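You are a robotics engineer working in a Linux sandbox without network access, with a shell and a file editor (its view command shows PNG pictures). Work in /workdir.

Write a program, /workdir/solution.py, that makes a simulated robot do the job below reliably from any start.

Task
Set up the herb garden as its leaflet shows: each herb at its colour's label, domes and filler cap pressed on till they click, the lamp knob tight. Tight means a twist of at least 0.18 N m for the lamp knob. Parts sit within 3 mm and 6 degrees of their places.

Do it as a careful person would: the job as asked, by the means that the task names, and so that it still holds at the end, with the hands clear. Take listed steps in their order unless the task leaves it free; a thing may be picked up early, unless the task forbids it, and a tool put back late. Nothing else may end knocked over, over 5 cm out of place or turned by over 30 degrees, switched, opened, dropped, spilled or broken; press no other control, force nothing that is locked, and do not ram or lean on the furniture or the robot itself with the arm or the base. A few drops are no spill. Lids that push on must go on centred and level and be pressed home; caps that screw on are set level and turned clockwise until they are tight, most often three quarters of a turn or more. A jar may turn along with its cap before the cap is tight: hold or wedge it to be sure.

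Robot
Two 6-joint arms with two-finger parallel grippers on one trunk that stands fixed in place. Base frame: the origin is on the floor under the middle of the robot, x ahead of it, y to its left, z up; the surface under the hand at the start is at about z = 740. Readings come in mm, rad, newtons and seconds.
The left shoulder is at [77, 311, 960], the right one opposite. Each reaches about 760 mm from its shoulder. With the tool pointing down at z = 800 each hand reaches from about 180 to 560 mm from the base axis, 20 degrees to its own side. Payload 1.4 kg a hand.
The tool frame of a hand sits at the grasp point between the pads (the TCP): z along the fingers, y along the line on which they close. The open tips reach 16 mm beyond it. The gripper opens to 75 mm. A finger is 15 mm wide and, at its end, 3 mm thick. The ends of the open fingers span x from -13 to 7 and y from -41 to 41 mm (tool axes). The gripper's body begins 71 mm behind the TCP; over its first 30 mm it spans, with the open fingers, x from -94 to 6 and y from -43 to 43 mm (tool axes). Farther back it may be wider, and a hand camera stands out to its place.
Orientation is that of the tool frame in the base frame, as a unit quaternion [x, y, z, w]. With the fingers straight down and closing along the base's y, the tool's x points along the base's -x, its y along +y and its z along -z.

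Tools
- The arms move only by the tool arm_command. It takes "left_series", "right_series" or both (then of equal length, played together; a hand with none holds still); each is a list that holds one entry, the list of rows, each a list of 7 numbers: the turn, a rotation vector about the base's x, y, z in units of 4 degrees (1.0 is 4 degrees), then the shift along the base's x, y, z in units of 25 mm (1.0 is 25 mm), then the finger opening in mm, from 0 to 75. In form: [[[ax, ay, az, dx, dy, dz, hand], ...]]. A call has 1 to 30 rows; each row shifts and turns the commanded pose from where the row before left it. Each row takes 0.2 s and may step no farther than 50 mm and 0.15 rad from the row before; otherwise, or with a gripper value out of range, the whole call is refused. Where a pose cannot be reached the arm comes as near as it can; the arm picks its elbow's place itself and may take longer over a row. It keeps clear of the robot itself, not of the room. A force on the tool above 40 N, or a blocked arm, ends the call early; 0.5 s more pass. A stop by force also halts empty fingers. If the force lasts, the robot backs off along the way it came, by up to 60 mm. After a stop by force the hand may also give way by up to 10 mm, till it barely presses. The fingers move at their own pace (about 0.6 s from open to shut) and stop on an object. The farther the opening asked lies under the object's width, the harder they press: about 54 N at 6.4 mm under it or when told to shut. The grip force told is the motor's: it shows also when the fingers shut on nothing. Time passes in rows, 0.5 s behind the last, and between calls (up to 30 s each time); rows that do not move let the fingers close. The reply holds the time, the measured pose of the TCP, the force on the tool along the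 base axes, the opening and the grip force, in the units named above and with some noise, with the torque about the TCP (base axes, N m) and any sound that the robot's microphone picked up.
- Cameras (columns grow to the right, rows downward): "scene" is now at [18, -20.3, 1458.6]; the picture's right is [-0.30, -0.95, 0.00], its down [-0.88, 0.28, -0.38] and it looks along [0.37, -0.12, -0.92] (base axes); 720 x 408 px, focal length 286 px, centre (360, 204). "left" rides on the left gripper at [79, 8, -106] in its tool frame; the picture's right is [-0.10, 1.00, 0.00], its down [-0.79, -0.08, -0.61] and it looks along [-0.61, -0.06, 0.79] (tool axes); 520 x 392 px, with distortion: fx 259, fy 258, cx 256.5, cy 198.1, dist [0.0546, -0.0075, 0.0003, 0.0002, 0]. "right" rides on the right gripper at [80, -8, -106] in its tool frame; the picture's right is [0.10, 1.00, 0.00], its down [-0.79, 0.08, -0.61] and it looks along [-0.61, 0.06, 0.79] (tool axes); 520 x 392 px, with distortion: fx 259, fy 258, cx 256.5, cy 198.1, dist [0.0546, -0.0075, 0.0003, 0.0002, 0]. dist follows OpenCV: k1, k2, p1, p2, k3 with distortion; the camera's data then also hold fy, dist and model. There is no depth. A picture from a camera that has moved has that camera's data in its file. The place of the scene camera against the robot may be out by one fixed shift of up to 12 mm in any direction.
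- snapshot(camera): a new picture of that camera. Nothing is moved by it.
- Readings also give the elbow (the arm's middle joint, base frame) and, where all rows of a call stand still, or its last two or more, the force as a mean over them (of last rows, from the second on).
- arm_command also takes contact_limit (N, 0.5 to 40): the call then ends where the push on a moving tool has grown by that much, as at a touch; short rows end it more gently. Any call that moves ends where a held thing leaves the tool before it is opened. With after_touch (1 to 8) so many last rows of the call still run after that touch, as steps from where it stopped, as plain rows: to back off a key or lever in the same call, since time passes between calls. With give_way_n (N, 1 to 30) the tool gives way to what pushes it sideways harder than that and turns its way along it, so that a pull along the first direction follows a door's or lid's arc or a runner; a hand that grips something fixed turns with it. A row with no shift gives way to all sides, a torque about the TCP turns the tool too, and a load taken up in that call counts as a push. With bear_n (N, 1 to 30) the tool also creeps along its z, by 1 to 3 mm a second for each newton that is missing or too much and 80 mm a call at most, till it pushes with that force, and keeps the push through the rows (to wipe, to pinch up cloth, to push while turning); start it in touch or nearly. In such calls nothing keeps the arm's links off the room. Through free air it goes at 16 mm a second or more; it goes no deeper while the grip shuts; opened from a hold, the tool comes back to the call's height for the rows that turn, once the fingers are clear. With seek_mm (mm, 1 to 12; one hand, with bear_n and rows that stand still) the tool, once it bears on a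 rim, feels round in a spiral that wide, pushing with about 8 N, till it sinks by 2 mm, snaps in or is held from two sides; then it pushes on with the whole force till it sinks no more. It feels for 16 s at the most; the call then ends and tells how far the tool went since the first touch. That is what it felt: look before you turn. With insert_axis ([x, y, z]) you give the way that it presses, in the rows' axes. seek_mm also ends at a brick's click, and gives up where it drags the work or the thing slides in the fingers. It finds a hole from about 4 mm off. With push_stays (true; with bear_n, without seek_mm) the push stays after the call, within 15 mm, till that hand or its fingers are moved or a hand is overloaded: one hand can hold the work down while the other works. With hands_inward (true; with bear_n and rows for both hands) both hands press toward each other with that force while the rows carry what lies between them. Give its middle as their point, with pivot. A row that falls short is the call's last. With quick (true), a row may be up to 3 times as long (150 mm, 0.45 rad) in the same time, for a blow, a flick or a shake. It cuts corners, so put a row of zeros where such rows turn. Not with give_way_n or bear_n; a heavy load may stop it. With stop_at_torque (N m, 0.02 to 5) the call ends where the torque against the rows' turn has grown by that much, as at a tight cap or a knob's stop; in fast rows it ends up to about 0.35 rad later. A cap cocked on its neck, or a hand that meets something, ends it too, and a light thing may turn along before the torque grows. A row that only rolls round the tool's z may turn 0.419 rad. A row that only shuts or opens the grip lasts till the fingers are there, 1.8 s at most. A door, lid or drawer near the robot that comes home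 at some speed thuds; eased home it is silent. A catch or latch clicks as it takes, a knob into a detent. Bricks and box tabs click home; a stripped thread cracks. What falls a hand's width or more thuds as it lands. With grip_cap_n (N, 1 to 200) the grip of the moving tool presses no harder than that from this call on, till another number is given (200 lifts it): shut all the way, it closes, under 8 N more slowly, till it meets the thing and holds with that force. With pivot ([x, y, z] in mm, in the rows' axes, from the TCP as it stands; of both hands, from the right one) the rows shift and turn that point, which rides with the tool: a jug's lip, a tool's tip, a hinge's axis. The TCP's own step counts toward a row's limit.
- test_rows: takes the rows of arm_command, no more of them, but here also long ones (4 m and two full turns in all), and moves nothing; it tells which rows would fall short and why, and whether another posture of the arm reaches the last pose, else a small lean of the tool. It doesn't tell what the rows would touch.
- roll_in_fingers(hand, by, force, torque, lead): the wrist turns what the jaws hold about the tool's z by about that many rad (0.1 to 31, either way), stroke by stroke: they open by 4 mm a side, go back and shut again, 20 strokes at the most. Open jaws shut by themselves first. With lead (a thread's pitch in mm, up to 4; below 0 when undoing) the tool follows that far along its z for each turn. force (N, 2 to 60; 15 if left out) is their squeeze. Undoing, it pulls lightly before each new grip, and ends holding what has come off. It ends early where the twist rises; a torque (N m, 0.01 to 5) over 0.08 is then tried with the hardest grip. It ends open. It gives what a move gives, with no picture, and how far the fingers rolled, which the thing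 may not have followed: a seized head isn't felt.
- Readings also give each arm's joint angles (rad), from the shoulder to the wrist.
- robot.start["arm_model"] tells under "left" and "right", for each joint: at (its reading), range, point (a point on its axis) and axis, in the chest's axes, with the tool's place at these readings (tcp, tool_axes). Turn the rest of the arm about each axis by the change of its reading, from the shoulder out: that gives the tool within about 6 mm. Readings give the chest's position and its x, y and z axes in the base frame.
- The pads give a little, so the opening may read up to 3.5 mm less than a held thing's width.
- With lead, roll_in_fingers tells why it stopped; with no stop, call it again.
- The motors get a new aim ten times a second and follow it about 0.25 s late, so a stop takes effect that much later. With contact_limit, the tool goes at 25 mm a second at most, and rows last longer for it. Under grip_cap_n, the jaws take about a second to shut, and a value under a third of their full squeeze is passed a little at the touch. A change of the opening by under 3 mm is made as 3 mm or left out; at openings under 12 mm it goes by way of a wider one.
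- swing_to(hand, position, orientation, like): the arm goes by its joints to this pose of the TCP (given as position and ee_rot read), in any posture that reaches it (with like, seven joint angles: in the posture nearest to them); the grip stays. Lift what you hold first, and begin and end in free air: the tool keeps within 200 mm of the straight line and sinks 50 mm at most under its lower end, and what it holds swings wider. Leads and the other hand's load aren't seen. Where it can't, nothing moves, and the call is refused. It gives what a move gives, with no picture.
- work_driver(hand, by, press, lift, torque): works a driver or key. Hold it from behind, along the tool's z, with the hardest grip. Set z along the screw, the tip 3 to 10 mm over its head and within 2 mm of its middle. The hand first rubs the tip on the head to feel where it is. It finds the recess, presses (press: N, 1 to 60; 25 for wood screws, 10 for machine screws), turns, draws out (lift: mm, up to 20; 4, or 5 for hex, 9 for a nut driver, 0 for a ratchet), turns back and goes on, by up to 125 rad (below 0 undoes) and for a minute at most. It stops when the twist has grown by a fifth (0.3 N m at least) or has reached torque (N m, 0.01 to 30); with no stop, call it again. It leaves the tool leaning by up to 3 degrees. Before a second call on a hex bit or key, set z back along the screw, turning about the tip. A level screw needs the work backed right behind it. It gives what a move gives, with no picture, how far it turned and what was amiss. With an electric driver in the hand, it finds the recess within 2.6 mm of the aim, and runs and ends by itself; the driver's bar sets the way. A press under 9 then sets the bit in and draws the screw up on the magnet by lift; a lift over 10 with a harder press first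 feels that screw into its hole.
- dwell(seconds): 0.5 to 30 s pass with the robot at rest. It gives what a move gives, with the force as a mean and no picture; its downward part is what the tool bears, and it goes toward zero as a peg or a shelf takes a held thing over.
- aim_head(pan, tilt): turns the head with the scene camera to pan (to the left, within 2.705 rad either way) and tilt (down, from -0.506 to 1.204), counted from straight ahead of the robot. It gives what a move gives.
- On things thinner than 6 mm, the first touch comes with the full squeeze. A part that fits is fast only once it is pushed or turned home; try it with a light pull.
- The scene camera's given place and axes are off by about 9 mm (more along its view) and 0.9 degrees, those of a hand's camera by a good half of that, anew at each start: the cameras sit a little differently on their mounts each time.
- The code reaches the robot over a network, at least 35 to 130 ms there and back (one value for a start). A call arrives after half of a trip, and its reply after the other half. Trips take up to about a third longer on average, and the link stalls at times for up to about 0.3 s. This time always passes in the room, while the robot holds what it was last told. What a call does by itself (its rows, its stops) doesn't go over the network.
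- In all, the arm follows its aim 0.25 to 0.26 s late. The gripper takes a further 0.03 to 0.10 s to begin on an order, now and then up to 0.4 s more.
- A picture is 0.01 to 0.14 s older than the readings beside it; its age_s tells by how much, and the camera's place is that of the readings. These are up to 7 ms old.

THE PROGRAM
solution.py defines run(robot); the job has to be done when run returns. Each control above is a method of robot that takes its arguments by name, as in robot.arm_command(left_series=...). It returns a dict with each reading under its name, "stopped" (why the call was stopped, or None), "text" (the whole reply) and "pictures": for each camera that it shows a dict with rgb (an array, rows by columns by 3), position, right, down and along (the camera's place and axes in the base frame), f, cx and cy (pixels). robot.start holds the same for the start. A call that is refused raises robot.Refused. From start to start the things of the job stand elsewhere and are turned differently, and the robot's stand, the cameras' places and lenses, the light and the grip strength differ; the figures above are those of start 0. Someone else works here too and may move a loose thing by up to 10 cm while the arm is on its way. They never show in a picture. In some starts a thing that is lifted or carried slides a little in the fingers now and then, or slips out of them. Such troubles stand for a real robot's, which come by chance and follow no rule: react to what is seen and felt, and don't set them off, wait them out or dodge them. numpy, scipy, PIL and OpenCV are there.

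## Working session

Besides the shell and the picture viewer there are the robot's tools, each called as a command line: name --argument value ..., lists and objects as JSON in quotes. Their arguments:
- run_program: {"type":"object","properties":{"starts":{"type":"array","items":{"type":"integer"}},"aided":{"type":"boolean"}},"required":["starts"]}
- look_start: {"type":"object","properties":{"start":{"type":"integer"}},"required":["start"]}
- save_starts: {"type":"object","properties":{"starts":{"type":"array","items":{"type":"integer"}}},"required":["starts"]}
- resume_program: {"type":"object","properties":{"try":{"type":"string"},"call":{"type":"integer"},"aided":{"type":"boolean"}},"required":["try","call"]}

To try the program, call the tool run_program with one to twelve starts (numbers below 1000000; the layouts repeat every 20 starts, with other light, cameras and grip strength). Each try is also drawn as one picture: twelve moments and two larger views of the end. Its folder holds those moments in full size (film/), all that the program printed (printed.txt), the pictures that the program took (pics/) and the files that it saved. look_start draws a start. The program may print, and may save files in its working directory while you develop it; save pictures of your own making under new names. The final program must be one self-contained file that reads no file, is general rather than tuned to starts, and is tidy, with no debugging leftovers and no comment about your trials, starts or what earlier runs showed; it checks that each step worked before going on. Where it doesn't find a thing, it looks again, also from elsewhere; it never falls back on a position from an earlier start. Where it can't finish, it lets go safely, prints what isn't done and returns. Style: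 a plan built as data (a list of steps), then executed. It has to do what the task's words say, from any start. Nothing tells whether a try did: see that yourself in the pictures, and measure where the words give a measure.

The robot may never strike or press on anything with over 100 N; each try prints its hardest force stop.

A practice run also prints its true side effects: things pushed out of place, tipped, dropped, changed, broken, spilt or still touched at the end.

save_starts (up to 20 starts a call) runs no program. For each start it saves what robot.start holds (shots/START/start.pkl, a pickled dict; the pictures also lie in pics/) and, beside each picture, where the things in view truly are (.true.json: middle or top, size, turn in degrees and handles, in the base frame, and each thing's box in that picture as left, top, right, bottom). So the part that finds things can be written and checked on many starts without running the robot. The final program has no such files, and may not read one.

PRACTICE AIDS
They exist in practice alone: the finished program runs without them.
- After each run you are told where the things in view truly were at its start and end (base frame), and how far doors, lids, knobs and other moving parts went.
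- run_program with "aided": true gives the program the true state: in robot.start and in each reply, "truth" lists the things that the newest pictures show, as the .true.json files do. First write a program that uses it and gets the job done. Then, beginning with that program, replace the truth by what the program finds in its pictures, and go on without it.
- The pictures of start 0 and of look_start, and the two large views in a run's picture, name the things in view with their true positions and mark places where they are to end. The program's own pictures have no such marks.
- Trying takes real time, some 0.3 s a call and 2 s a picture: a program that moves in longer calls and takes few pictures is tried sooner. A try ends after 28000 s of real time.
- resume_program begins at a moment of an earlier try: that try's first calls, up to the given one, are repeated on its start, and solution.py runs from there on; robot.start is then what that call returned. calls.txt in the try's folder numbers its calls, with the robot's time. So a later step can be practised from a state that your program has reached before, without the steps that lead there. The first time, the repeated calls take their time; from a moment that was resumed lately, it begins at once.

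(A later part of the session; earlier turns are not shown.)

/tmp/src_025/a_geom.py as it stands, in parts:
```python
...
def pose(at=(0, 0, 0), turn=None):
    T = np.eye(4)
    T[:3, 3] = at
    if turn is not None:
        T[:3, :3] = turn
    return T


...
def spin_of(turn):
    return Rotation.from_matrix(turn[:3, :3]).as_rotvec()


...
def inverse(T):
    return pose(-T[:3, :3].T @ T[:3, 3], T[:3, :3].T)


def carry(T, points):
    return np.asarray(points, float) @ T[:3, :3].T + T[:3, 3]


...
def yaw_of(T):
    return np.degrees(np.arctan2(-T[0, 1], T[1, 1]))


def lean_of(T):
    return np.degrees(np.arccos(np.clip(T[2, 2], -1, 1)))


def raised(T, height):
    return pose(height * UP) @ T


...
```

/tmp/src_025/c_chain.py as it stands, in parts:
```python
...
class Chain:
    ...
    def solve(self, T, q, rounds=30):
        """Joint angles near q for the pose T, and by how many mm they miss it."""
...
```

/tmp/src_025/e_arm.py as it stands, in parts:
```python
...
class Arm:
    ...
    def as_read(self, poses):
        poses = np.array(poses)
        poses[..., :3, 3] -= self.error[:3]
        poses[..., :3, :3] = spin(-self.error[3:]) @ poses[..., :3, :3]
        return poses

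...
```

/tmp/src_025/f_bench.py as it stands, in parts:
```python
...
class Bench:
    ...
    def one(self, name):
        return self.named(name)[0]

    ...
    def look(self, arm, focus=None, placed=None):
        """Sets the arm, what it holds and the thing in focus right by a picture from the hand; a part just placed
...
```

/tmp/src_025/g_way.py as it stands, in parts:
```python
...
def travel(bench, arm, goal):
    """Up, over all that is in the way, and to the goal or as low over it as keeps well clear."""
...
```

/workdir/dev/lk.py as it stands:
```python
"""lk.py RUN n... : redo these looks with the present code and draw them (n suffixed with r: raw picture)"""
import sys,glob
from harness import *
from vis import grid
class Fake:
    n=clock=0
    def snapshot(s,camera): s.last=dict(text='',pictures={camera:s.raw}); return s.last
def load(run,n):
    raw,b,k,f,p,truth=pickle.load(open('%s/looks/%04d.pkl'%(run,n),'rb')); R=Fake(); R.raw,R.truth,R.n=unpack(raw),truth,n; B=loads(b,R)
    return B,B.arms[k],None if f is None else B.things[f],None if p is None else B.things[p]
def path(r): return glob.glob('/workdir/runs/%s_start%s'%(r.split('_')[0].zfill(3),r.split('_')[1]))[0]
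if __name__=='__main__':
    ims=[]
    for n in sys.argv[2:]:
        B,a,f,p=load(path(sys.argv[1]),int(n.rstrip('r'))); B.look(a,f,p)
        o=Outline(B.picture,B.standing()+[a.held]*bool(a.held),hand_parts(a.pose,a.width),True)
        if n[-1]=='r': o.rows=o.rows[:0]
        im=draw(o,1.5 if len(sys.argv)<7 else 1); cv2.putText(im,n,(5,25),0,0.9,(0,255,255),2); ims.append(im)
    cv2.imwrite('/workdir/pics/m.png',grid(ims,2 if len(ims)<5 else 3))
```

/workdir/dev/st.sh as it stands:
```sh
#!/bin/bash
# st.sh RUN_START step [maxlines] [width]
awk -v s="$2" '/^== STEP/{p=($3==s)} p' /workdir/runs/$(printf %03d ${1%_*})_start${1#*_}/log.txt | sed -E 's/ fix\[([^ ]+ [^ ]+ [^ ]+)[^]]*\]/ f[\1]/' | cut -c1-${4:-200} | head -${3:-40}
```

```bash
cd /workdir; dev/st.sh 25_0 24 40 220; echo; dev/st.sh 25_7 24 50 220
```

```text
== STEP 24 call 828 garden back to the tank's place
830 1324s push_tank r tcp[264 -49 841] y91 t0 f[-0.4 -0.5 -0.6] w74.9 0.84 | tank 0.86/475 d[0.3 0.8 0.3]
833 1328s push_tank r tcp[285 -45 800] y91 t1 f[-0.4 0 0] w74.9 0.80 | tank 0.86/455 d[0.1 0.2 -0]
836 1330s push_tank r tcp[287 -41 801] y91 t2 f[0.6 -0.3 0.1] w74.9 0.81 | tank 0.86/472 d[-0.2 0.6 0.1]
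839 1333s push_tank r tcp[287 -41 801] y91 t2 f[0.1 0.2 0.4] w74.9 0.82 | tank 0.86/472 d[0.2 -0.6 0]
P garden back to the tank's place: the right hand does not get to the tank
841 1335s push_tank r tcp[264 -48 836] y91 t1 f[0.1 0 -0.4] w74.9 0.86 | tank 0.87/474 d[0 0 -0.1]
844 1339s push_tank r tcp[287 -42 801] y91 t1 f[0.4 -0.2 0.2] w74.9 0.82 | tank 0.86/467 d[0 0.3 -0]
847 1342s push_tank r tcp[287 -40 801] y91 t2 f[-0.4 -0.3 -0.3] w74.9 0.81 | tank 0.86/477 d[0.1 0.1 0]
850 1344s push_tank r tcp[288 -40 802] y91 t2 f[-0.4 0.1 -0.2] w74.9 0.80 | tank 0.85/478 d[-0.1 -0.4 0]
P garden back to the tank's place: the right hand does not get to the tank
852 1347s push_tank r tcp[265 -48 840] y91 t1 f[0.1 -0.3 0.2] w74.9 0.85 | tank 0.85/477 d[0.2 0.3 0.1]
855 1350s push_tank r tcp[286 -43 801] y91 t2 f[-0.2 0 -0.6] w74.9 0.82 | tank 0.86/461 d[0 -0.1 -0.2]
858 1353s push_tank r tcp[288 -41 802] y91 t2 f[0.2 0 -0.1] w74.9 0.82 | tank 0.86/484 d[-0.2 0.1 0.1]
861 1356s push_tank r tcp[288 -41 803] y91 t2 f[-0.1 -0.3 -0.2] w74.9 0.82 | tank 0.87/479 d[0 0.3 0]
P garden back to the tank's place: the right hand does not get to the tank
863 1358s push_tank r tcp[266 -45 841] y91 t1 f[0.1 0.1 0.6] w74.9 0.86 | tank 0.86/479 d[0 -0.6 0]
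866 1362s push_tank r tcp[287 -43 801] y91 t1 f[0 0 -0.3] w74.9 0.83 | tank 0.87/467 d[0 0.1 -0.1]
869 1365s push_tank r tcp[288 -41 801] y91 t2 f[0 -0.1 -0.6] w74.9 0.82 | tank 0.86/481 d[0 0.2 -0]
872 1367s push_tank r tcp[287 -42 801] y91 t1 f[-0.1 0 -0.3] w74.9 0.83 | tank 0.87/475 d[0.1 0.2 -0]
P garden back to the tank's place: the right hand does not get to the tank
874 1370s push_tank r tcp[266 -46 837] y91 t1 f[-0.2 0.1 0.7] w74.9 0.84 | tank 0.86/467 d[0 -0.6 0.1]
877 1373s push_tank r tcp[287 -43 800] y91 t1 f[-0.2 -0.1 -0.7] w74.9 0.81 | tank 0.84/460 d[0 0.3 -0.1]
880 1376s push_tank r tcp[288 -40 801] y91 t2 f[0.4 -0.2 -0.1] w74.9 0.83 | tank 0.87/482 d[-0.2 0.3 0.1]
883 1379s push_tank r tcp[285 -43 798] y91 t1 f[-0.1 0.1 -0.1] w74.9 0.82 | tank 0.85/461 d[0.2 0.1 -0.1]
P garden back to the tank's place: the right hand does not get to the tank
885 1381s push_tank r tcp[268 -41 856] y91 t2 f[-0.4 0.2 0.8] w74.9 0.81 | tank 0.83/479 d[0.1 -0.5 -0]
888 1385s push_tank r tcp[284 -46 796] y91 t1 f[0.3 0 -0.6] w74.9 0.81 | tank 0.85/456 d[-0.2 0.3 -0]
891 1388s push_tank r tcp[287 -41 799] y91 t2 f[-0.3 -0.1 -0.2] w74.9 0.83 | tank 0.86/467 d[0.2 0 -0]
894 1390s push_tank r tcp[287 -42 800] y91 t1 f[-0.2 0.1 -0.1] w74.9 0.82 | tank 0.86/467 d[0 -0.2 -0]
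P garden back to the tank's place: the right hand does not get to the tank

== STEP 24 call 1001 garden back to the tank's place
1003 1484s push_tank r tcp[259 -50 833] y91 t-1 f[-0.2 -0.2 0.7] w74.8 0.89 | tank 0.90/383 d[-0.4 0.5 -0.3]
1006 1488s push_tank r tcp[276 -49 795] y91 t-1 f[0.1 -0.1 -0.6] w74.8 0.91 | tank 0.93/397 d[-0.1 0.4 0.1]
1009 1490s push_tank r tcp[276 -50 795] y91 t-1 f[0.1 0 0] w74.8 0.91 | tank 0.93/397 d[0 0.1 0.1]
1012 1493s push_tank r tcp[276 -51 795] y91 t-1 f[-0.1 -0.1 0] w74.8 0.92 | tank 0.92/399 d[0.1 0.1 0]
P garden back to the tank's place: the right hand does not get to the tank
1014 1495s push_tank r tcp[262 -45 846] y91 t0 f[-0.2 -0.2 0.6] w74.8 0.84 | tank 0.86/419 d[0.2 -0.2 -0.2]
1017 1498s push_tank r tcp[278 -48 797] y91 t-1 f[-0.2 0 -0.5] w74.8 0.90 | tank 0.93/416 d[-0.2 0 -0]
1020 1501s push_tank r tcp[278 -48 797] y91 t-1 f[0.3 0.1 -0.1] w74.8 0.90 | tank 0.92/412 d[-0.1 -0.2 0.2]
1023 1504s push_tank r tcp[276 -50 796] y91 t-1 f[0.1 -0.3 -0.1] w74.8 0.92 | tank 0.93/398 d[0 0.7 0]
P garden back to the tank's place: the right hand does not get to the tank
1025 1506s push_tank r tcp[259 -45 847] y91 t0 f[0.1 0.4 0.7] w74.8 0.85 | tank 0.86/419 d[0.1 -0.7 -0.2]
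1028 1509s push_tank r tcp[277 -48 798] y91 t-1 f[-0.3 -0.1 -0.5] w74.8 0.90 | tank 0.93/416 d[0.1 0.1 0.1]
1031 1512s push_tank r tcp[277 -48 797] y91 t-1 f[-0.1 -0.1 0.2] w74.8 0.91 | tank 0.93/414 d[0 0.2 -0]
1034 1515s push_tank r tcp[276 -49 797] y91 t-1 f[-0.1 0 0] w74.8 0.91 | tank 0.93/403 d[-0.1 -0.1 0]
P garden back to the tank's place: the right hand does not get to the tank
1036 1517s push_tank r tcp[261 -44 846] y91 t0 f[0.6 -0.1 0.8] w74.8 0.82 | tank 0.86/417 d[0.1 -0.2 0]
1039 1520s push_tank r tcp[277 -48 798] y91 t-1 f[0.3 -0.1 -0.3] w74.8 0.91 | tank 0.93/415 d[-0.2 0.2 0]
1042 1523s push_tank r tcp[276 -49 797] y91 t-1 f[-0.1 -0.1 0] w74.8 0.91 | tank 0.93/405 d[0.1 0.2 -0]
1045 1525s push_tank r tcp[276 -49 797] y91 t-1 f[0 0 0] w74.8 0.90 | tank 0.92/406 d[0 0 0]
P garden back to the tank's place: the right hand does not get to the tank
1047 1527s push_tank r tcp[260 -45 844] y91 t0 f[-0.3 0.2 0.5] w74.8 0.84 | tank 0.86/420 d[0.1 -0.5 -0.1]
1050 1531s push_tank r tcp[278 -49 797] y91 t-1 f[0.1 -0.2 -0.5] w74.8 0.90 | tank 0.93/409 d[0 0.4 0.1]
1053 1534s push_tank r tcp[277 -49 797] y91 t-1 f[0 -0.1 -0.2] w74.8 0.90 | tank 0.93/418 d[0 0.1 0.1]
1056 1536s push_tank r tcp[278 -48 797] y91 t-1 f[0.1 0.1 0.5] w74.8 0.90 | tank 0.92/412 d[0 -0.1 0]
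1058 1540s push_tank r tcp[304 -47 802] y91 t-1 f[-1.4 0.1 -1] w73.7 0.78 | tank 0.91/418 d[-0.3 0.1 0.5]
P  pushed 163 11 8.6 [144.4 -5.2 0 0 0 -0.8]
1060 1543s push_tank r tcp[325 -48 802] y92 t-1 f[-0.9 -0.4 0.2] w73.7 0.87 | tank 0.88/422 d[0.1 1.2 0.4]
P  pushed 144 10 9.6 [124.3 -5.1 0 0 0 -1.1]
1062 1546s push_tank r tcp[347 -49 803] y92 t-1 f[-0.9 -0.5 0.1] w73.7 0.83 | tank 0.86/427 d[0 0.9 0.5]
P  pushed 124 7 10.3 [101.8 -4.6 0 0 0 -1.3]
1064 1549s push_tank r tcp[372 -48 811] y92 t-1 f[-0.9 -0.7 0.2] w73.7 0.88 | tank 0.89/473 d[-0.7 1.8 0.4]
P  pushed 102 5 10.8 [77.4 -5 0 0 0 -1.3]
1066 1552s push_tank r tcp[403 -49 817] y92 t-1 f[-0.5 -0.4 0.5] w73.7 0.87 | tank 0.88/528 d[-1.1 1.9 2.2]
P  pushed 77 0 10.8 [48.1 -5 0 0 0 -3]
1068 1556s push_tank r tcp[425 -50 817] y92 t-1 f[-0.8 -0.6 0.2] w73.7 0.86 | tank 0.87/523 d[-1.3 3.1 1.9]
P  pushed 48 1 10.9 [26.1 -5.6 0 0 0 -3.4]
1070 1559s push_tank r tcp[446 -50 816] y93 t0 f[-0.1 -0.8 -0.1] w73.7 0.85 | tank 0.87/525 d[-0.6 3.4 2.3]
P  pushed 26 -9 9.9 [4.6 -6.6 0 0 0 -4]
1072 1563s push_tank r tcp[417 -56 800] y94 t-0 f[2.3 -0.2 0] w74.8 0.91 | tank 0.93/363 d[-0.1 0.4 0.1]
```

```bash
cd /workdir; dev/st.sh 25_11 6 50 240
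```

```text
== STEP 6 call 158 deck onto the tank
161 247s take r tcp[581 -38 813] y1 t33 f[0.1 -2.9 -1.4] w26.5 0.91 | deck 0.98/591 d[-0.1 0.7 -0.3] E:dec[0.7 0.4 4]
165 251s take r tcp[579 -36 780] y1 t33 f[-0.4 -0.6 0.1] w26.5 0.81 | deck 0.95/541 d[-0.1 -0.3 0.1] E:dec[0.6 0.1 4]
167 253s take r tcp[580 -36 780] y1 t33 f[0 0.1 0.3] w9.5 0.81 | deck 0.92/526 d[-0.1 0.1 -0.1] E:dec[0.5 0.1 4]
170 259s insert r tcp[397 -37 851] y1 t32 f[0.4 0.4 0.4] w9.5 0.90 | tank 0.00/0 d[0 0 0] | deck 0.87/952 rel[-2.5 0.2 70.9] E:dec[0 0.3 3.9]
173 262s insert r tcp[397 -39 838] y1 t33 f[-0.6 0.5 0.2] w9.5 0.73 | tank 0.05/152 d[0.2 0 -0.1] | deck 0.91/956 rel[-2.3 -1.8 58.4] E:dec[0.3 0.3 3.4]
176 265s insert r tcp[398 -36 839] y1 t33 f[0.5 -0.3 -0.4] w9.5 0.74 | tank 0.08/116 d[-0.2 0.1 -0.2] | deck 0.92/958 rel[-1 1.3 59.5] E:dec[0.3 -0.5 3.5]
179 268s insert r tcp[399 -36 843] y1 t33 f[-0.8 0.6 0] w9.5 0.79 | tank 0.03/58 d[0 0 0] | deck 0.92/946 rel[-0.8 1.4 63.1] E:dec[0.5 -0.4 4.1]
181 271s insert r tcp[404 -38 837] y0 t35 f[0.6 -0.2 0.6] w9.5 0.92 | tank 0.00/0 d[0 0 0] | deck 0.94/946 rel[5.4 -1.3 57.6] E:dec[0.3 0.1 3.6]
185 274s insert r tcp[402 -36 839] y1 t33 f[-0.6 0 -0.7] w9.5 0.82 | tank 0.00/30 d[0 0 0] | deck 0.94/958 rel[2.2 1.4 59.4] E:dec[0.5 -0.4 3.4]
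188 277s insert r tcp[403 -39 842] y1 t34 f[0.6 0.5 1.2] w9.5 0.92 | tank 0.00/0 d[0 0 0] | deck 0.94/945 rel[3.5 -2.2 61.8] E:dec[0.7 0 3.8]
191 279s insert r tcp[401 -38 839] y1 t33 f[0.1 -0.6 -1.3] w9.5 0.81 | tank 0.00/59 d[0 0 0] | deck 0.93/946 rel[1.3 -1.1 59.3] E:dec[0.7 0.3 3.3]
193 282s insert r tcp[403 -33 837] y1 t34 f[-0.1 0.5 0.9] w9.5 0.88 | tank 0.00/4 d[0 0 0] | deck 0.94/959 rel[4.3 4.4 57.4] E:dec[0.4 0.3 3.4]
197 286s insert r tcp[399 -36 842] y1 t33 f[0.3 -0.4 -0.3] w9.5 0.80 | tank 0.02/52 d[-0.3 -0.1 0.2] | deck 0.94/948 rel[-0.5 1.4 62.6] E:dec[0.5 0.3 3.6]
200 288s insert r tcp[395 -36 839] y1 t33 f[0.1 0.4 0.2] w9.5 0.74 | tank 0.05/172 d[-0.2 -0.1 0.5] | deck 0.94/957 rel[-3.6 1.1 59.3] E:dec[0.2 0 3.3]
203 292s insert r tcp[398 -37 843] y1 t34 f[-0.6 0.5 0.1] w9.5 0.80 | tank 0.05/52 d[0 0 0] | deck 0.93/947 rel[-0.5 0.2 63] E:dec[0.1 0.2 4]
205 294s insert r tcp[398 -36 838] y2 t34 f[-0.1 -0.1 0.1] w9.5 0.75 | tank 0.16/161 d[0.2 0 0] | deck 0.93/958 rel[-0.6 1.1 57.9] E:dec[0.2 0 3.9]
209 299s insert r tcp[400 -37 841] y1 t33 f[-0.1 -0.4 -0.5] w9.5 0.86 | tank 0.00/25 d[0 0 -0] | deck 0.93/948 rel[1 -0.1 61.4] E:dec[0 -0.1 3.4]
212 302s insert r tcp[399 -37 840] y2 t33 f[0.7 -0.4 -0.1] w9.5 0.74 | tank 0.00/84 d[0 0 -0] | deck 0.92/951 rel[-0.5 0.6 60.5] E:dec[0.5 0.6 3.5]
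214 304s insert r tcp[400 -36 838] y2 t33 f[0.1 0 0.3] w9.5 0.74 | tank 0.08/104 d[0.3 0 0] | deck 0.94/958 rel[0.5 1.7 58] E:dec[0.7 0.7 4]
218 308s insert r tcp[399 -38 841] y2 t33 f[-0.2 0.6 0.3] w9.5 0.76 | tank 0.00/77 d[0.1 0 -0.1] | deck 0.93/948 rel[-1 -0.6 61.6] E:dec[0.5 0.3 3.6]
221 310s insert r tcp[399 -39 840] y1 t33 f[-0.4 0 -0.4] w9.5 0.74 | tank 0.08/110 d[0.5 0 0.1] | deck 0.93/947 rel[-1.3 -1.8 59.7] E:dec[0.7 0.2 3.7]
223 312s insert r tcp[400 -38 840] y1 t33 f[0.1 0.1 0.3] w9.5 0.76 | tank 0.00/75 d[0 0 0] | deck 0.93/949 rel[0 -0.6 60.3] E:dec[0 0.4 3.3]
225 315s insert r tcp[403 -37 838] y1 t34 f[-0.1 -0.5 -0.5] w9.5 0.82 | tank 0.00/32 d[0 0 0] | deck 0.93/958 rel[3.4 -0.1 58] E:dec[0 0.9 4]
228 318s insert r tcp[404 -37 842] y2 t33 f[0.2 0.3 0.2] w9.5 0.92 | tank 0.00/0 d[0 0 0] | deck 0.93/949 rel[3.7 0.3 62.4] E:dec[0.6 0.3 3.4]
230 320s insert r tcp[407 -37 837] y1 t34 f[-0.4 -0.4 -0.9] w9.5 0.89 | tank 0.00/0 d[0 0 0] | deck 0.93/959 rel[7.2 0.5 57.7] E:dec[0.9 0.7 3.7]
234 323s insert r tcp[396 -37 842] y2 t33 f[0.3 0.4 0.7] w9.5 0.76 | tank 0.10/129 d[0.1 -0.1 0.2] | deck 0.92/947 rel[-3.8 0.1 62.5] E:dec[0.2 -0.1 3.5]
236 326s insert r tcp[399 -36 837] y2 t34 f[0.2 -0.1 0.6] w9.5 0.75 | tank 0.07/149 d[-0.5 0.2 -0.9] | deck 0.89/958 rel[-0.2 0.7 57.2] E:dec[0.1 -0.1 3.2]
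240 330s insert r tcp[402 -36 841] y1 t33 f[-0.3 0 -0.6] w9.5 0.91 | tank 0.00/0 d[0 0 0] | deck 0.87/950 rel[2.7 1.6 61.4] E:dec[0.2 0.8 3.4]
243 333s insert r tcp[402 -35 841] y1 t33 f[0.4 -0.2 0.4] w9.5 0.92 | tank 0.00/0 d[0 0 0] | deck 0.88/950 rel[2.5 1.8 61.5] E:dec[0 -0.1 3.5]
246 335s insert r tcp[400 -37 839] y1 t33 f[-0.2 -0.2 -0.9] w9.5 0.74 | tank 0.00/88 d[0 0 -0] | deck 0.87/948 rel[0 0 59.5] E:dec[0.6 0.3 3.5]
248 338s insert r tcp[401 -36 838] y1 t33 f[0 0.2 0.5] w9.5 0.75 | tank 0.00/84 d[0 0 -0] | deck 0.94/958 rel[1.4 1.4 58] E:dec[0.8 0.6 4]
252 342s insert r tcp[397 -39 840] y1 t33 f[0 0.4 0.3] w9.5 0.75 | tank 0.10/128 d[-0.1 -0.1 0.5] | deck 0.94/944 rel[-2.5 -1.9 60.7] E:dec[1 0.1 3.7]
255 344s insert r tcp[398 -39 841] y1 t33 f[0.3 -0.3 0.3] w9.5 0.75 | tank 0.09/106 d[0.2 -0.1 0.2] | deck 0.93/947 rel[-1.8 -1.3 61.2] E:dec[0.8 0.6 4.2]
P  moved tank 0.09 [0.6, np.float64(1.0)] [17.3 14.5 0]
257 347s insert r tcp[399 -38 838] y2 t34 f[0 0 -0.5] w9.5 0.91 | tank 1.00/1 d[17.2 14.5 -0.3] | deck 0.86/958 rel[-17.4 -14.5 58] E:dec[0.6 0.6 4]
261 353s insert r tcp[404 -36 843] y2 t30 f[-0.6 0.1 -0.5] w9.5 0.88 | tank 0.87/29 d[0.3 1.6 0.2] | deck 0.71/944 rel[-15.2 -15.8 63.1] E:dec[1.2 0.9 3]
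264 356s insert r tcp[404 -36 843] y2 t30 f[0.2 -0.5 -0.1] w9.5 0.87 | tank 0.75/56 d[0.3 2.1 -2.1] | deck 0.68/944 rel[-14.7 -18.5 63.3] E:dec[0.5 0.9 3.2]
267 359s insert r tcp[403 -34 844] y1 t30 f[0.2 -0.5 -0.1] w9.5 0.84 | tank 0.61/91 d[-0.1 1.6 -2.4] | deck 0.62/948 rel[-15.6 -19.5 64.2] E:dec[0.8 0.2 3.2]
P deck onto the tank: the right hand does not get to the tank
P  moved tank 0.16 [0.6, np.float64(0.61)] [0.2 -8.4 0]
270 369s put_down r tcp[520 -164 834] y-90 t-50 f[1.8 -0.2 2.1] w9.5 0.62 | deck 0.55/956 rel[92.5 -112.5 79.5] E:dec[5.8 -2.2 4.7]
272 372s put_down r tcp[521 -165 828] y-90 t-51 f[0.2 -1.2 -0.3] w9.5 0.61 | deck 0.55/958 rel[93.6 -114.4 74] E:dec[5.9 -2 4.8]
274 374s put_down r tcp[522 -165 827] y-91 t-51 f[0.1 -0.3 0.1] w9.5 0.62 | deck 0.61/957 rel[94.2 -114.4 73.4] E:dec[6.3 -2 5.1]
P deck onto the tank: the right arm does not reach
P deck onto the tank: the right arm does not reach
P deck onto the tank: the right arm does not reach
P deck onto the tank: the right arm does not reach
P deck onto the tank: the right arm does not reach
```

```bash
cd /workdir; dev/st.sh 25_11 5 50 240; dev/st.sh 25_11 4 30 200 | tail -8; cat > dev/t35.py <<'E'
from lk import *
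r=path('25_11')
for n in (155,158,161,165,170,173,176,181,193,214,236,255):
    try: B,a,f,p=load(r,n)
    except Exception as e: continue
    t=B.one('tank'); tr=B.robot.truth
    print(n,'tank',t.pose[:3,3],'%.1f'%yaw_of(t.pose),'deck',B.one('deck').pose[:3,3],'%.1f'%yaw_of(B.one('deck').pose),np.degrees(spin_of(B.one('deck').pose)),[(e['name'],carry(B.F,e['centre']),e.get('yaw_deg',e.get('turn'))) for e in tr if e['name'][:6] in('water ','grow d','pump f') and 'dome' not in e['name']])
print(tr[0])
E
cd dev; python t35.py
```

```text
== STEP 5 call 111 pump into the tank
113 187s take l tcp[510 258 827] y0 t9 f[1.2 -2.5 2.4] w56.4 0.85 | pump 0.91/138 d[-0.2 0 0.2] E:pum[0.1 0 -0]
116 190s take l tcp[511 260 781] y0 t9 f[0.5 -0.3 -0.1] w56.4 0.81 | pump 0.88/173 d[-0.1 -0.1 -0] E:pum[0 -0.1 -0]
118 192s take l tcp[509 261 779] y0 t9 f[0.2 0.4 -0.3] w56.4 0.82 | pump 0.87/173 d[0 0 0] E:pum[0 0 -0]
120 194s take l tcp[508 261 779] y0 t9 f[0.2 0 -0.5] w39.6 0.80 | pump 0.77/145 d[-0.2 0.1 0.3] E:pum[-0.2 0.6 -0]
123 202s insert l tcp[398 -10 815] y0 t9 f[0.2 2 -0.7] w39.6 0.87 | tank 0.85/1250 d[-0.3 -0.8 0.1] | pump 0.72/138 rel[0.6 27.1 36.6] E:pum[-0.5 -0.1 0.6]
126 205s insert l tcp[397 -15 796] y1 t9 f[0.6 0.3 -0.1] w39.6 0.87 | tank 0.84/1185 d[0.1 0 -0] | pump 0.61/138 rel[-0.7 22.8 17.8] E:pum[0.3 -0.3 0.8]
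129 207s insert l tcp[397 -17 799] y0 t9 f[-1.6 -0.6 -1.1] w39.6 0.87 | tank 0.84/1197 d[0.1 0 0] | pump 0.69/138 rel[-1.2 19.7 20.1] E:pum[0 -0.2 1.1]
132 210s insert l tcp[397 -15 798] y1 t9 f[0.8 -0.3 1.1] w39.6 0.87 | tank 0.85/1185 d[-0.1 0 -0] | pump 0.66/138 rel[-0.7 22.7 19] E:pum[0.3 -0.4 1]
134 212s insert l tcp[399 -16 794] y1 t9 f[-0.6 0.1 0.1] w39.6 0.86 | tank 0.85/1200 d[0.1 -0.1 0] | pump 0.71/138 rel[1.4 20.9 15.3] E:pum[0.3 0 0.3]
138 216s insert l tcp[400 -15 798] y1 t9 f[0.5 0.4 -0.1] w39.6 0.85 | tank 0.83/1236 d[0 0 -0] | pump 0.68/138 rel[2.8 22 19] E:pum[-0.2 0.1 1]
141 218s insert l tcp[399 -15 796] y1 t9 f[-0.2 0.2 -0.6] w39.6 0.87 | tank 0.85/1216 d[0 0 -0] | pump 0.69/138 rel[1.8 22.1 17.9] E:pum[-0.2 0.1 0.9]
143 220s insert l tcp[398 -15 792] y1 t9 f[0.2 0.3 0.3] w39.6 0.85 | tank 0.85/1208 d[0 0 0] | pump 0.49/111 SLID[-0.8 0 -0.8 0 -2.1 -0.2] rel[0.9 22.8 14] E:pum[0.1 -0.2 2]
147 224s insert l tcp[396 -17 797] y0 t7 f[0.4 -0.6 0.3] w39.6 0.86 | tank 0.85/1212 d[0 0.1 -0] | pump 0.53/138 rel[-2.2 20.1 19.2] E:pum[-0.3 0.1 1.2]
150 226s insert l tcp[396 -16 796] y0 t7 f[-0.7 -0.7 0.1] w39.6 0.86 | tank 0.82/1191 d[0.1 0 0] | pump 0.76/138 rel[-2.3 21.4 18.5] E:pum[-0.2 -0.6 1.5]
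152 228s insert l tcp[398 -15 790] y0 t7 f[0 0.7 -0.5] w39.6 0.85 | tank 0.82/1150 d[0 -0.1 -0] | pump 0.47/114 SLID[0.4 0.1 0.8 0 1.2 0.1] rel[-0.7 22.5 11.1] E:pum[-0.3 -0.6 1.1]
154 230s insert l tcp[398 -15 786] y1 t8 f[0.7 0.1 0.6] w39.6 0.84 | tank 0.84/1147 d[0 0 -0] | pump 0.60/113 rel[-0.4 22.2 7.1] E:pum[-0.4 -0.8 1.1]
158 235s fit_in l tcp[398 -16 811] y1 t8 f[-0.6 -0.1 -0.7] w50.7 0.86 | tank 0.84/1295 d[0 0.1 0] | pump 0.78/126 rel[-0.5 22.1 6.2] E:pum[1 0.1 0.2]
P  placed pump 0.78 126 [-0.5 0.1 0.2 0.2 1.3 -0.3]
97 168s insert l tcp[399 -60 794] y1 t9 f[-0.6 -0.4 0.2] w13.4 0.86 | tank 0.85/1328 d[0.1 0.1 -0] | filter 0.75/50 rel[-0.6 -23.3 13] E:fil[0.5 0.7 -0]
99 170s insert l tcp[399 -60 792] y1 t9 f[0.2 0.1 0.7] w13.4 0.86 | tank 0.84/1338 d[-0.2 -0.2 0] | filter 0.64/49 rel[-0.2 -23.7 10.8] E:fil[0.7 0.1 -0.2]
101 171s insert l tcp[399 -60 792] y1 t9 f[0.1 0 0.2] w13.4 0.85 | tank 0.83/1333 d[0.1 0 -0] | filter 0.61/49 rel[-0.2 -23.7 10.8] E:fil[0.8 0.1 -0.2]
103 173s insert l tcp[399 -60 790] y1 t9 f[0.5 0.6 0.2] w13.4 0.85 | tank 0.83/1332 d[0 -0.1 0] | filter 0.57/47 rel[-0.1 -23.8 8.4] E:fil[0.8 -0.1 0.4]
105 175s insert l tcp[399 -60 790] y1 t9 f[0.5 0.8 0.1] w13.4 0.87 | tank 0.83/1328 d[0 0 -0] | filter 0.55/46 SLID[-0.2 0.3 0.5 -0.2 -0.8 0.4] rel[0.2 -23.5 7.9] E:fil[0.8 1.1 -0.1]
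107 177s insert l tcp[400 -60 787] y1 t8 f[0.2 -1.2 2.3] w13.4 0.85 | tank 0.84/1291 d[0.1 0.4 -0] | filter 0.77/45 rel[0 -23.6 5.6] E:fil[-0.1 1.5 -0.4]
111 182s fit_in l tcp[401 -60 806] y1 t8 f[-1.2 0.1 -4.2] w24.5 0.87 | tank 0.82/1375 d[0.1 -0.3 0.1] | filter 0.86/71 rel[-0.4 -23.8 5.6] E:fil[-0.1 1.1 -0.4]
P  placed filter 0.86 71 [-0.4 0.2 -0.4 -0.2 0.8 -0.5]
158 tank [402.7 -37.3 747.8] 0.9 deck [583.1 -36.5 747.8] 1.1 [0.  0.  1.1] [('water pump', array([401.4, -15.3, 775.8]), None), ('pump filter', array([403.1, -61.3, 770.8]), None), ('grow deck', array([582.3, -36.2, 761.8]), None)]
161 tank [402.7 -37.2 747.8] 0.9 deck [583.  -36.5 747.8] 1.1 [0.  0.  1.1] [('water pump', array([401.4, -15.3, 775.8]), None), ('pump filter', array([403.1, -61.3, 770.8]), None), ('grow deck', array([582.3, -36.2, 761.8]), None)]
165 tank [402.6 -37.1 747.8] 0.9 deck [583.  -35.8 747.8] 0.9 [0.  0.  0.9] [('water pump', array([401.4, -15.3, 775.8]), None), ('pump filter', array([403.1, -61.3, 770.8]), None), ('grow deck', array([582.3, -36.2, 761.8]), None)]
170 tank [402.6 -37.2 747.8] 1.0 deck [399.7 -37.3 818.2] 1.0 [-0.2  0.8  1. ] [('water pump', array([389.4, -14.2, 775.8]), None), ('pump filter', array([395.1, -60.2, 770.8]), None), ('grow deck', array([400.2, -37.2, 832.8]), None)]
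173 tank [402.6 -37.2 747.8] 1.0 deck [401.1 -39.5 805.9] 0.8 [-0.   0.2  0.8] [('water pump', array([389.4, -14.2, 775.8]), None), ('pump filter', array([395.1, -60.2, 770.8]), None), ('grow deck', array([400.2, -39.2, 820.8]), None)]
176 tank [402.7 -37.1 747.8] 0.9 deck [401.1 -35.4 807.7] 1.2 [0.2 0.2 1.2] [('water pump', array([389.4, -14.2, 775.8]), None), ('pump filter', array([395.1, -60.2, 770.8]), None), ('grow deck', array([401.3, -35.3, 821.8]), None)]
181 tank [402.6 -37.1 747.8] 0.6 deck [407.3 -38.1 804.8] 0.4 [-0.4 -1.2  0.4] [('water pump', array([389.4, -14.2, 775.8]), None), ('pump filter', array([395.1, -60.2, 770.8]), None), ('grow deck', array([407.2, -38.3, 819.8]), None)]
193 tank [402.6 -37.1 747.8] 0.6 deck [406.9 -33.2 804.3] 0.6 [ 0.9 -0.5  0.6] [('water pump', array([389.4, -14.2, 775.8]), None), ('pump filter', array([395.1, -60.2, 770.8]), None), ('grow deck', array([406.3, -33.3, 819.8]), None)]
214 tank [402.2 -37.3 747.8] 1.4 deck [402.9 -35.6 805.4] 1.4 [ 0.1 -0.2  1.4] [('water pump', array([389.4, -14.2, 775.8]), None), ('pump filter', array([395.1, -60.2, 770.8]), None), ('grow deck', array([402.3, -36.3, 819.8]), None)]
236 tank [403.2 -37.3 747.8] 1.7 deck [402.3 -36.3 804.4] 1.7 [-0.1 -0.6  1.7] [('water pump', array([389.4, -14.2, 775.8]), None), ('pump filter', array([395.1, -60.2, 770.8]), None), ('grow deck', array([402.3, -36.3, 819.8]), None)]
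255 tank [402.7 -37.2 747.8] 1.3 deck [400.8 -38.2 808.6] 1.1 [ 0.2 -0.2  1.1] [('water pump', array([389.4, -14.2, 775.8]), None), ('pump filter', array([395.1, -60.2, 770.8]), None), ('grow deck', array([400.2, -39.2, 822.8]), None)]
{'name': 'water pump', 'centre': [388.0, -10.0, 777.0], 'size': [40.0, 28.0, 44.0], 'yaw': -84.0, 'tilt': 0, 'foot_top_z': [755.0, 799.0]}
```

```bash
cd /workdir; ls runs/025_start0; sed -n 830,842p runs/025_start0/calls.txt | cut -c1-400
```

```text
calls.txt
film
film.png
log.txt
looks
pics
printed.txt
solution.py
start.pkl
state0.pkl
state1.pkl
state10.pkl
state11.pkl
state12.pkl
state13.pkl
state14.pkl
state15.pkl
state16.pkl
state17.pkl
state18.pkl
state19.pkl
state2.pkl
state20.pkl
state21.pkl
state22.pkl
state23.pkl
state24.pkl
state3.pkl
state4.pkl
state5.pkl
state6.pkl
state7.pkl
state8.pkl
state9.pkl
830 1323.8 s snapshot
831 1326.3 s arm_command
832 1327.5 s arm_command
833 1327.5 s snapshot
834 1329.0 s arm_command
835 1330.2 s arm_command
836 1330.3 s snapshot
837 1331.7 s arm_command
838 1332.9 s arm_command
839 1333.0 s snapshot
840 1335.3 s arm_command
841 1335.4 s snapshot
842 1337.6 s arm_command
```

```bash
cd /workdir; cat > dev/t36.py <<'E'
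from lk import *
import g_way
r=path('25_11')
B,a,f,p=load(r,167); B.look(a,f,p)
deck=B.one('deck'); tank=B.one('tank')
a.held=deck; a.grasp=inverse(a.pose)@deck.pose
a.q=a.chain.solve(a.as_read([raised(a.pose,24)]),a.q)[0][0]; deck.pose=a.pose@a.grasp
def glide(poses):
    for T in poses:
        D=T@a.grasp; P=carry(D,deck.shape.points); print(T[:3,3],'lean %.0f'%lean_of(D),'low %.0f at x %.0f'%(P[:,2].min()-B.level,P[P[:,2].argmin(),0]),'front %.0f'%P[:,0].min())
a.glide=glide
tank.shape=TANK_IN_SHADE
travel(B,a,tank.pose@pose((0,0,51+19))@inverse(a.grasp))
E
cd dev; python t36.py; sed -n 165,171p ../runs/025_start11/calls.txt; grep -c . ../runs/025_start11/printed.txt; for s in 0 2 4 5 6 7 8 9 10 12 13; do ./st.sh 25_$s 6 60 200 | grep -c insert; done
```

```text
167 0s <module> r tcp[580 -36 780] y1 t33 fix[0 0.1 0.3 0 -0.1 -0.1] w9.5 0.81 | deck 0.92/526 d[-0.1 0.1 -0.1] E:dec[0.5 0.1 4]
[579.6 -36.1 807.4] lean 0 low 35 at x 517 front 514
[579.6 -36.1 811.9] lean 0 low 39 at x 517 front 514
[579.6 -36.1 817.8] lean 0 low 45 at x 517 front 514
[579.6 -36.1 825.6] lean 0 low 53 at x 517 front 514
[579.6 -36.1 835.6] lean 0 low 63 at x 517 front 514
[573.2 -36.2 844.8] lean 0 low 72 at x 510 front 507
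[553.5 -36.3 849.2] lean 0 low 76 at x 491 front 488
[531.6 -36.4 851.6] lean 0 low 79 at x 469 front 466
[508.5 -36.6 851.6] lean 0 low 79 at x 446 front 443
[486.1 -36.7 851.6] lean 0 low 79 at x 423 front 420
[465.3 -36.8 851.6] lean 0 low 79 at x 402 front 399
[447.2 -36.9 851.6] lean 0 low 79 at x 384 front 381
[432.2 -37.  851.6] lean 0 low 79 at x 369 front 366
[420.4 -37.1 851.6] lean 0 low 79 at x 358 front 354
[411.5 -37.2 851.6] lean 0 low 79 at x 349 front 345
[404.9 -37.2 851.6] lean 0 low 79 at x 342 front 339
[399.4 -37.2 851.6] lean 0 low 79 at x 336 front 333
165 251.2 s snapshot
166 252.6 s arm_command
167 252.7 s snapshot
168 254.8 s arm_command
169 259.3 s arm_command
170 259.4 s snapshot
171 260.8 s arm_command
8
5
3
6
5
6
9
3
3
5
5
3
```

```bash
cd /workdir/dev; python lk.py 25_11 165 170 173r 170r
```

```text
165 0s <module> r tcp[579 -36 780] y1 t33 fix[-0.4 -0.6 0.1 0 0.1 0] w26.5 0.81 | deck 0.95/541 d[-0.1 -0.3 0.1] E:dec[0.6 0.1 4]
170 0s <module> r tcp[397 -37 851] y1 t32 fix[0.4 0.4 0.4 -0.1 0 0] w9.5 0.90 | tank 0.00/0 d[0 0 0] | deck 0.87/952 rel[-2.5 0.2 70.9] E:dec[0 0.3 3.9]
173 0s <module> r tcp[397 -39 838] y1 t33 fix[-0.6 0.5 0.2 0 0.1 0.1] w9.5 0.73 | tank 0.05/152 d[0.2 0 -0.1] | deck 0.91/956 rel[-2.3 -1.8 58.4] E:dec[0.3 0.3 3.4]
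170 0s <module> r tcp[397 -37 851] y1 t32 fix[0.4 0.4 0.4 -0.1 0 0] w9.5 0.90 | tank 0.00/0 d[0 0 0] | deck 0.87/952 rel[-2.5 0.2 70.9] E:dec[0 0.3 3.9]
```

View /workdir/pics/m.png

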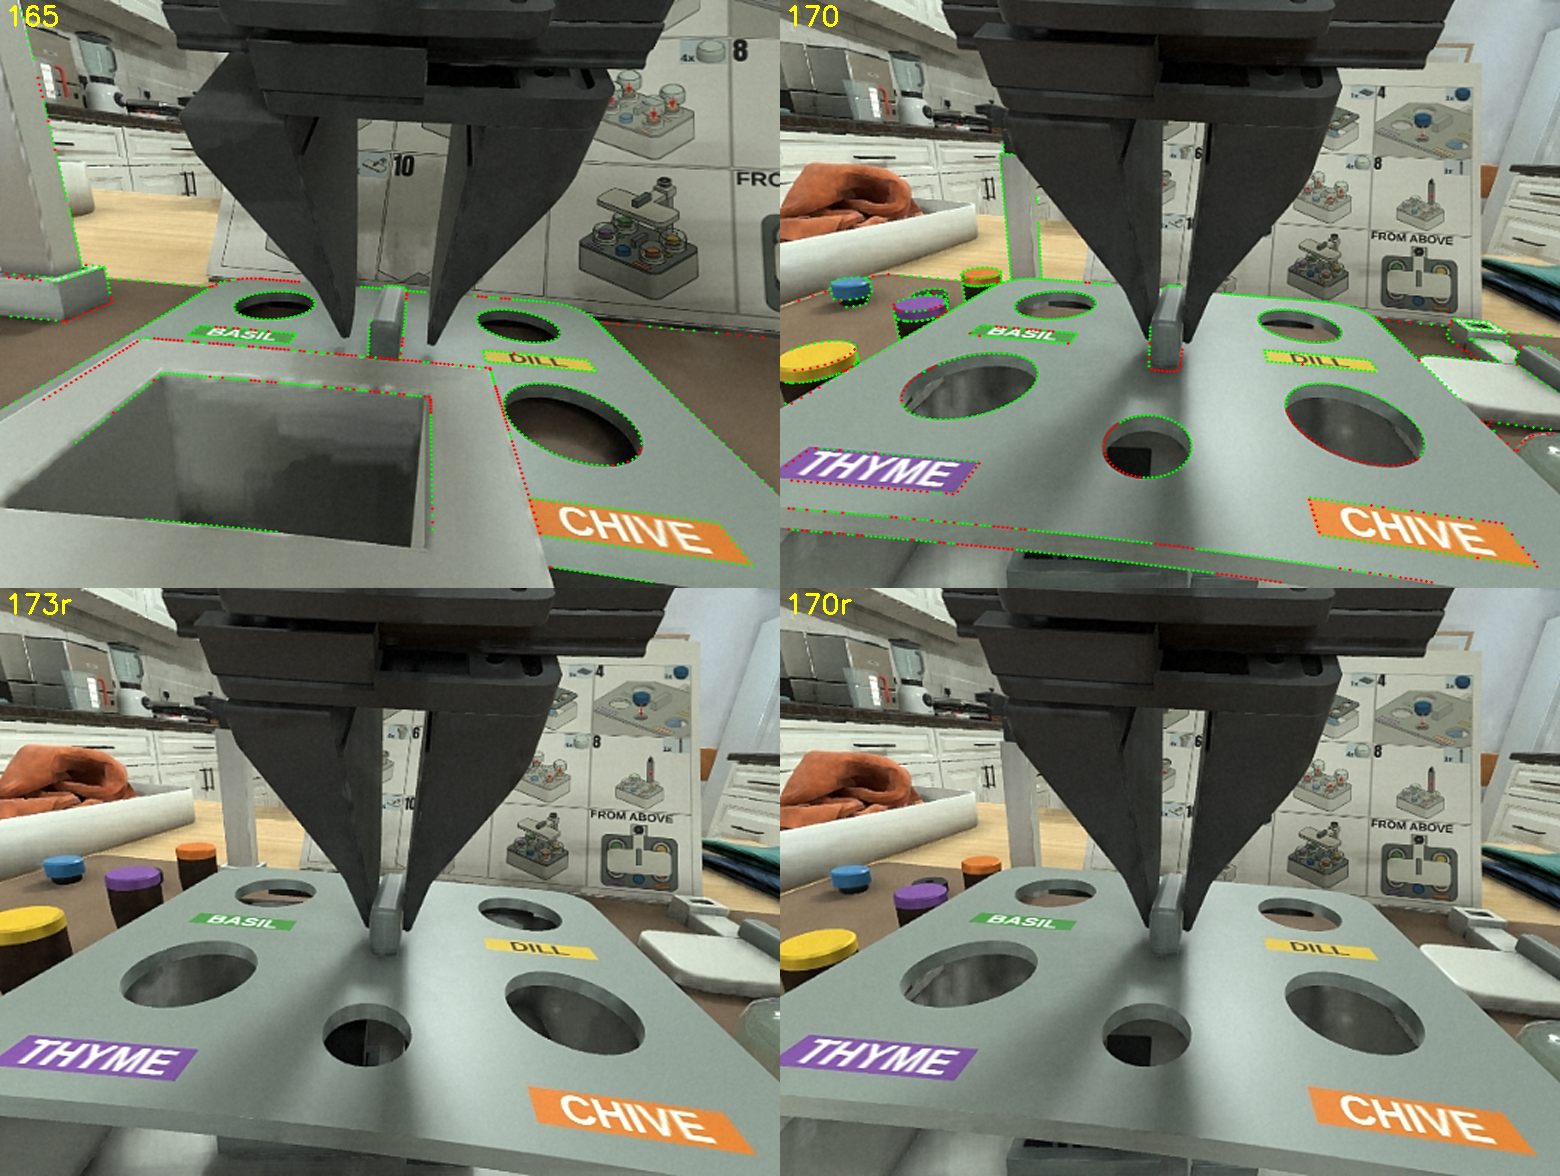

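```bash
cd /workdir; grep -n "^P [a-z]\|^== STEP\|moved\|SOUND.*\(thud\|crack\|reach\)" runs/025_start5/log.txt | cut -c1-150 | sed -n 12,60p
```

```text
111:== STEP 10 call 258 basket into the deck
123:== STEP 11 call 282 basket into the deck
133:== STEP 12 call 303 herb at its label
138:P herb at its label: the tank is not where it was
142:P  moved dill 0.33 [np.float64(0.63), np.float64(0.9), np.float64(0.9)] [-1 -1.2 0]
152:P herb at its label: the tank is not where it was
156:P  moved dill 0.26 [0.6, np.float64(0.9), np.float64(0.89)] [3.4 -0.5 0]
164:P  moved dill 0.47 [np.float64(0.77), np.float64(0.84), np.float64(0.84)] [1.5 -0.2 -0]
174:== STEP 13 call 384 herb at its label
184:== STEP 14 call 405 herb at its label
195:== STEP 15 call 428 herb at its label
206:== STEP 16 call 452 dome pressed on
222:== STEP 17 call 489 dome pressed on
242:== STEP 18 call 534 dome pressed on
280:P dome pressed on: the dome does not click
297:== STEP 19 call 652 dome pressed on
315:== STEP 20 call 695 mast into its socket
323:P mast into its socket: the left hand does not get to the tank
343:== STEP 21 call 765 lamp onto the mast
355:== STEP 22 call 794 knob onto its screw
368:== STEP 23 call 825 knob tight
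422:== STEP 24 call 945 garden back to the tank's place
438:P  moved tank 0.29 [0.6, np.float64(0.72)] [-0.3 10.4 0]
442:== STEP 25 call 971 None
```

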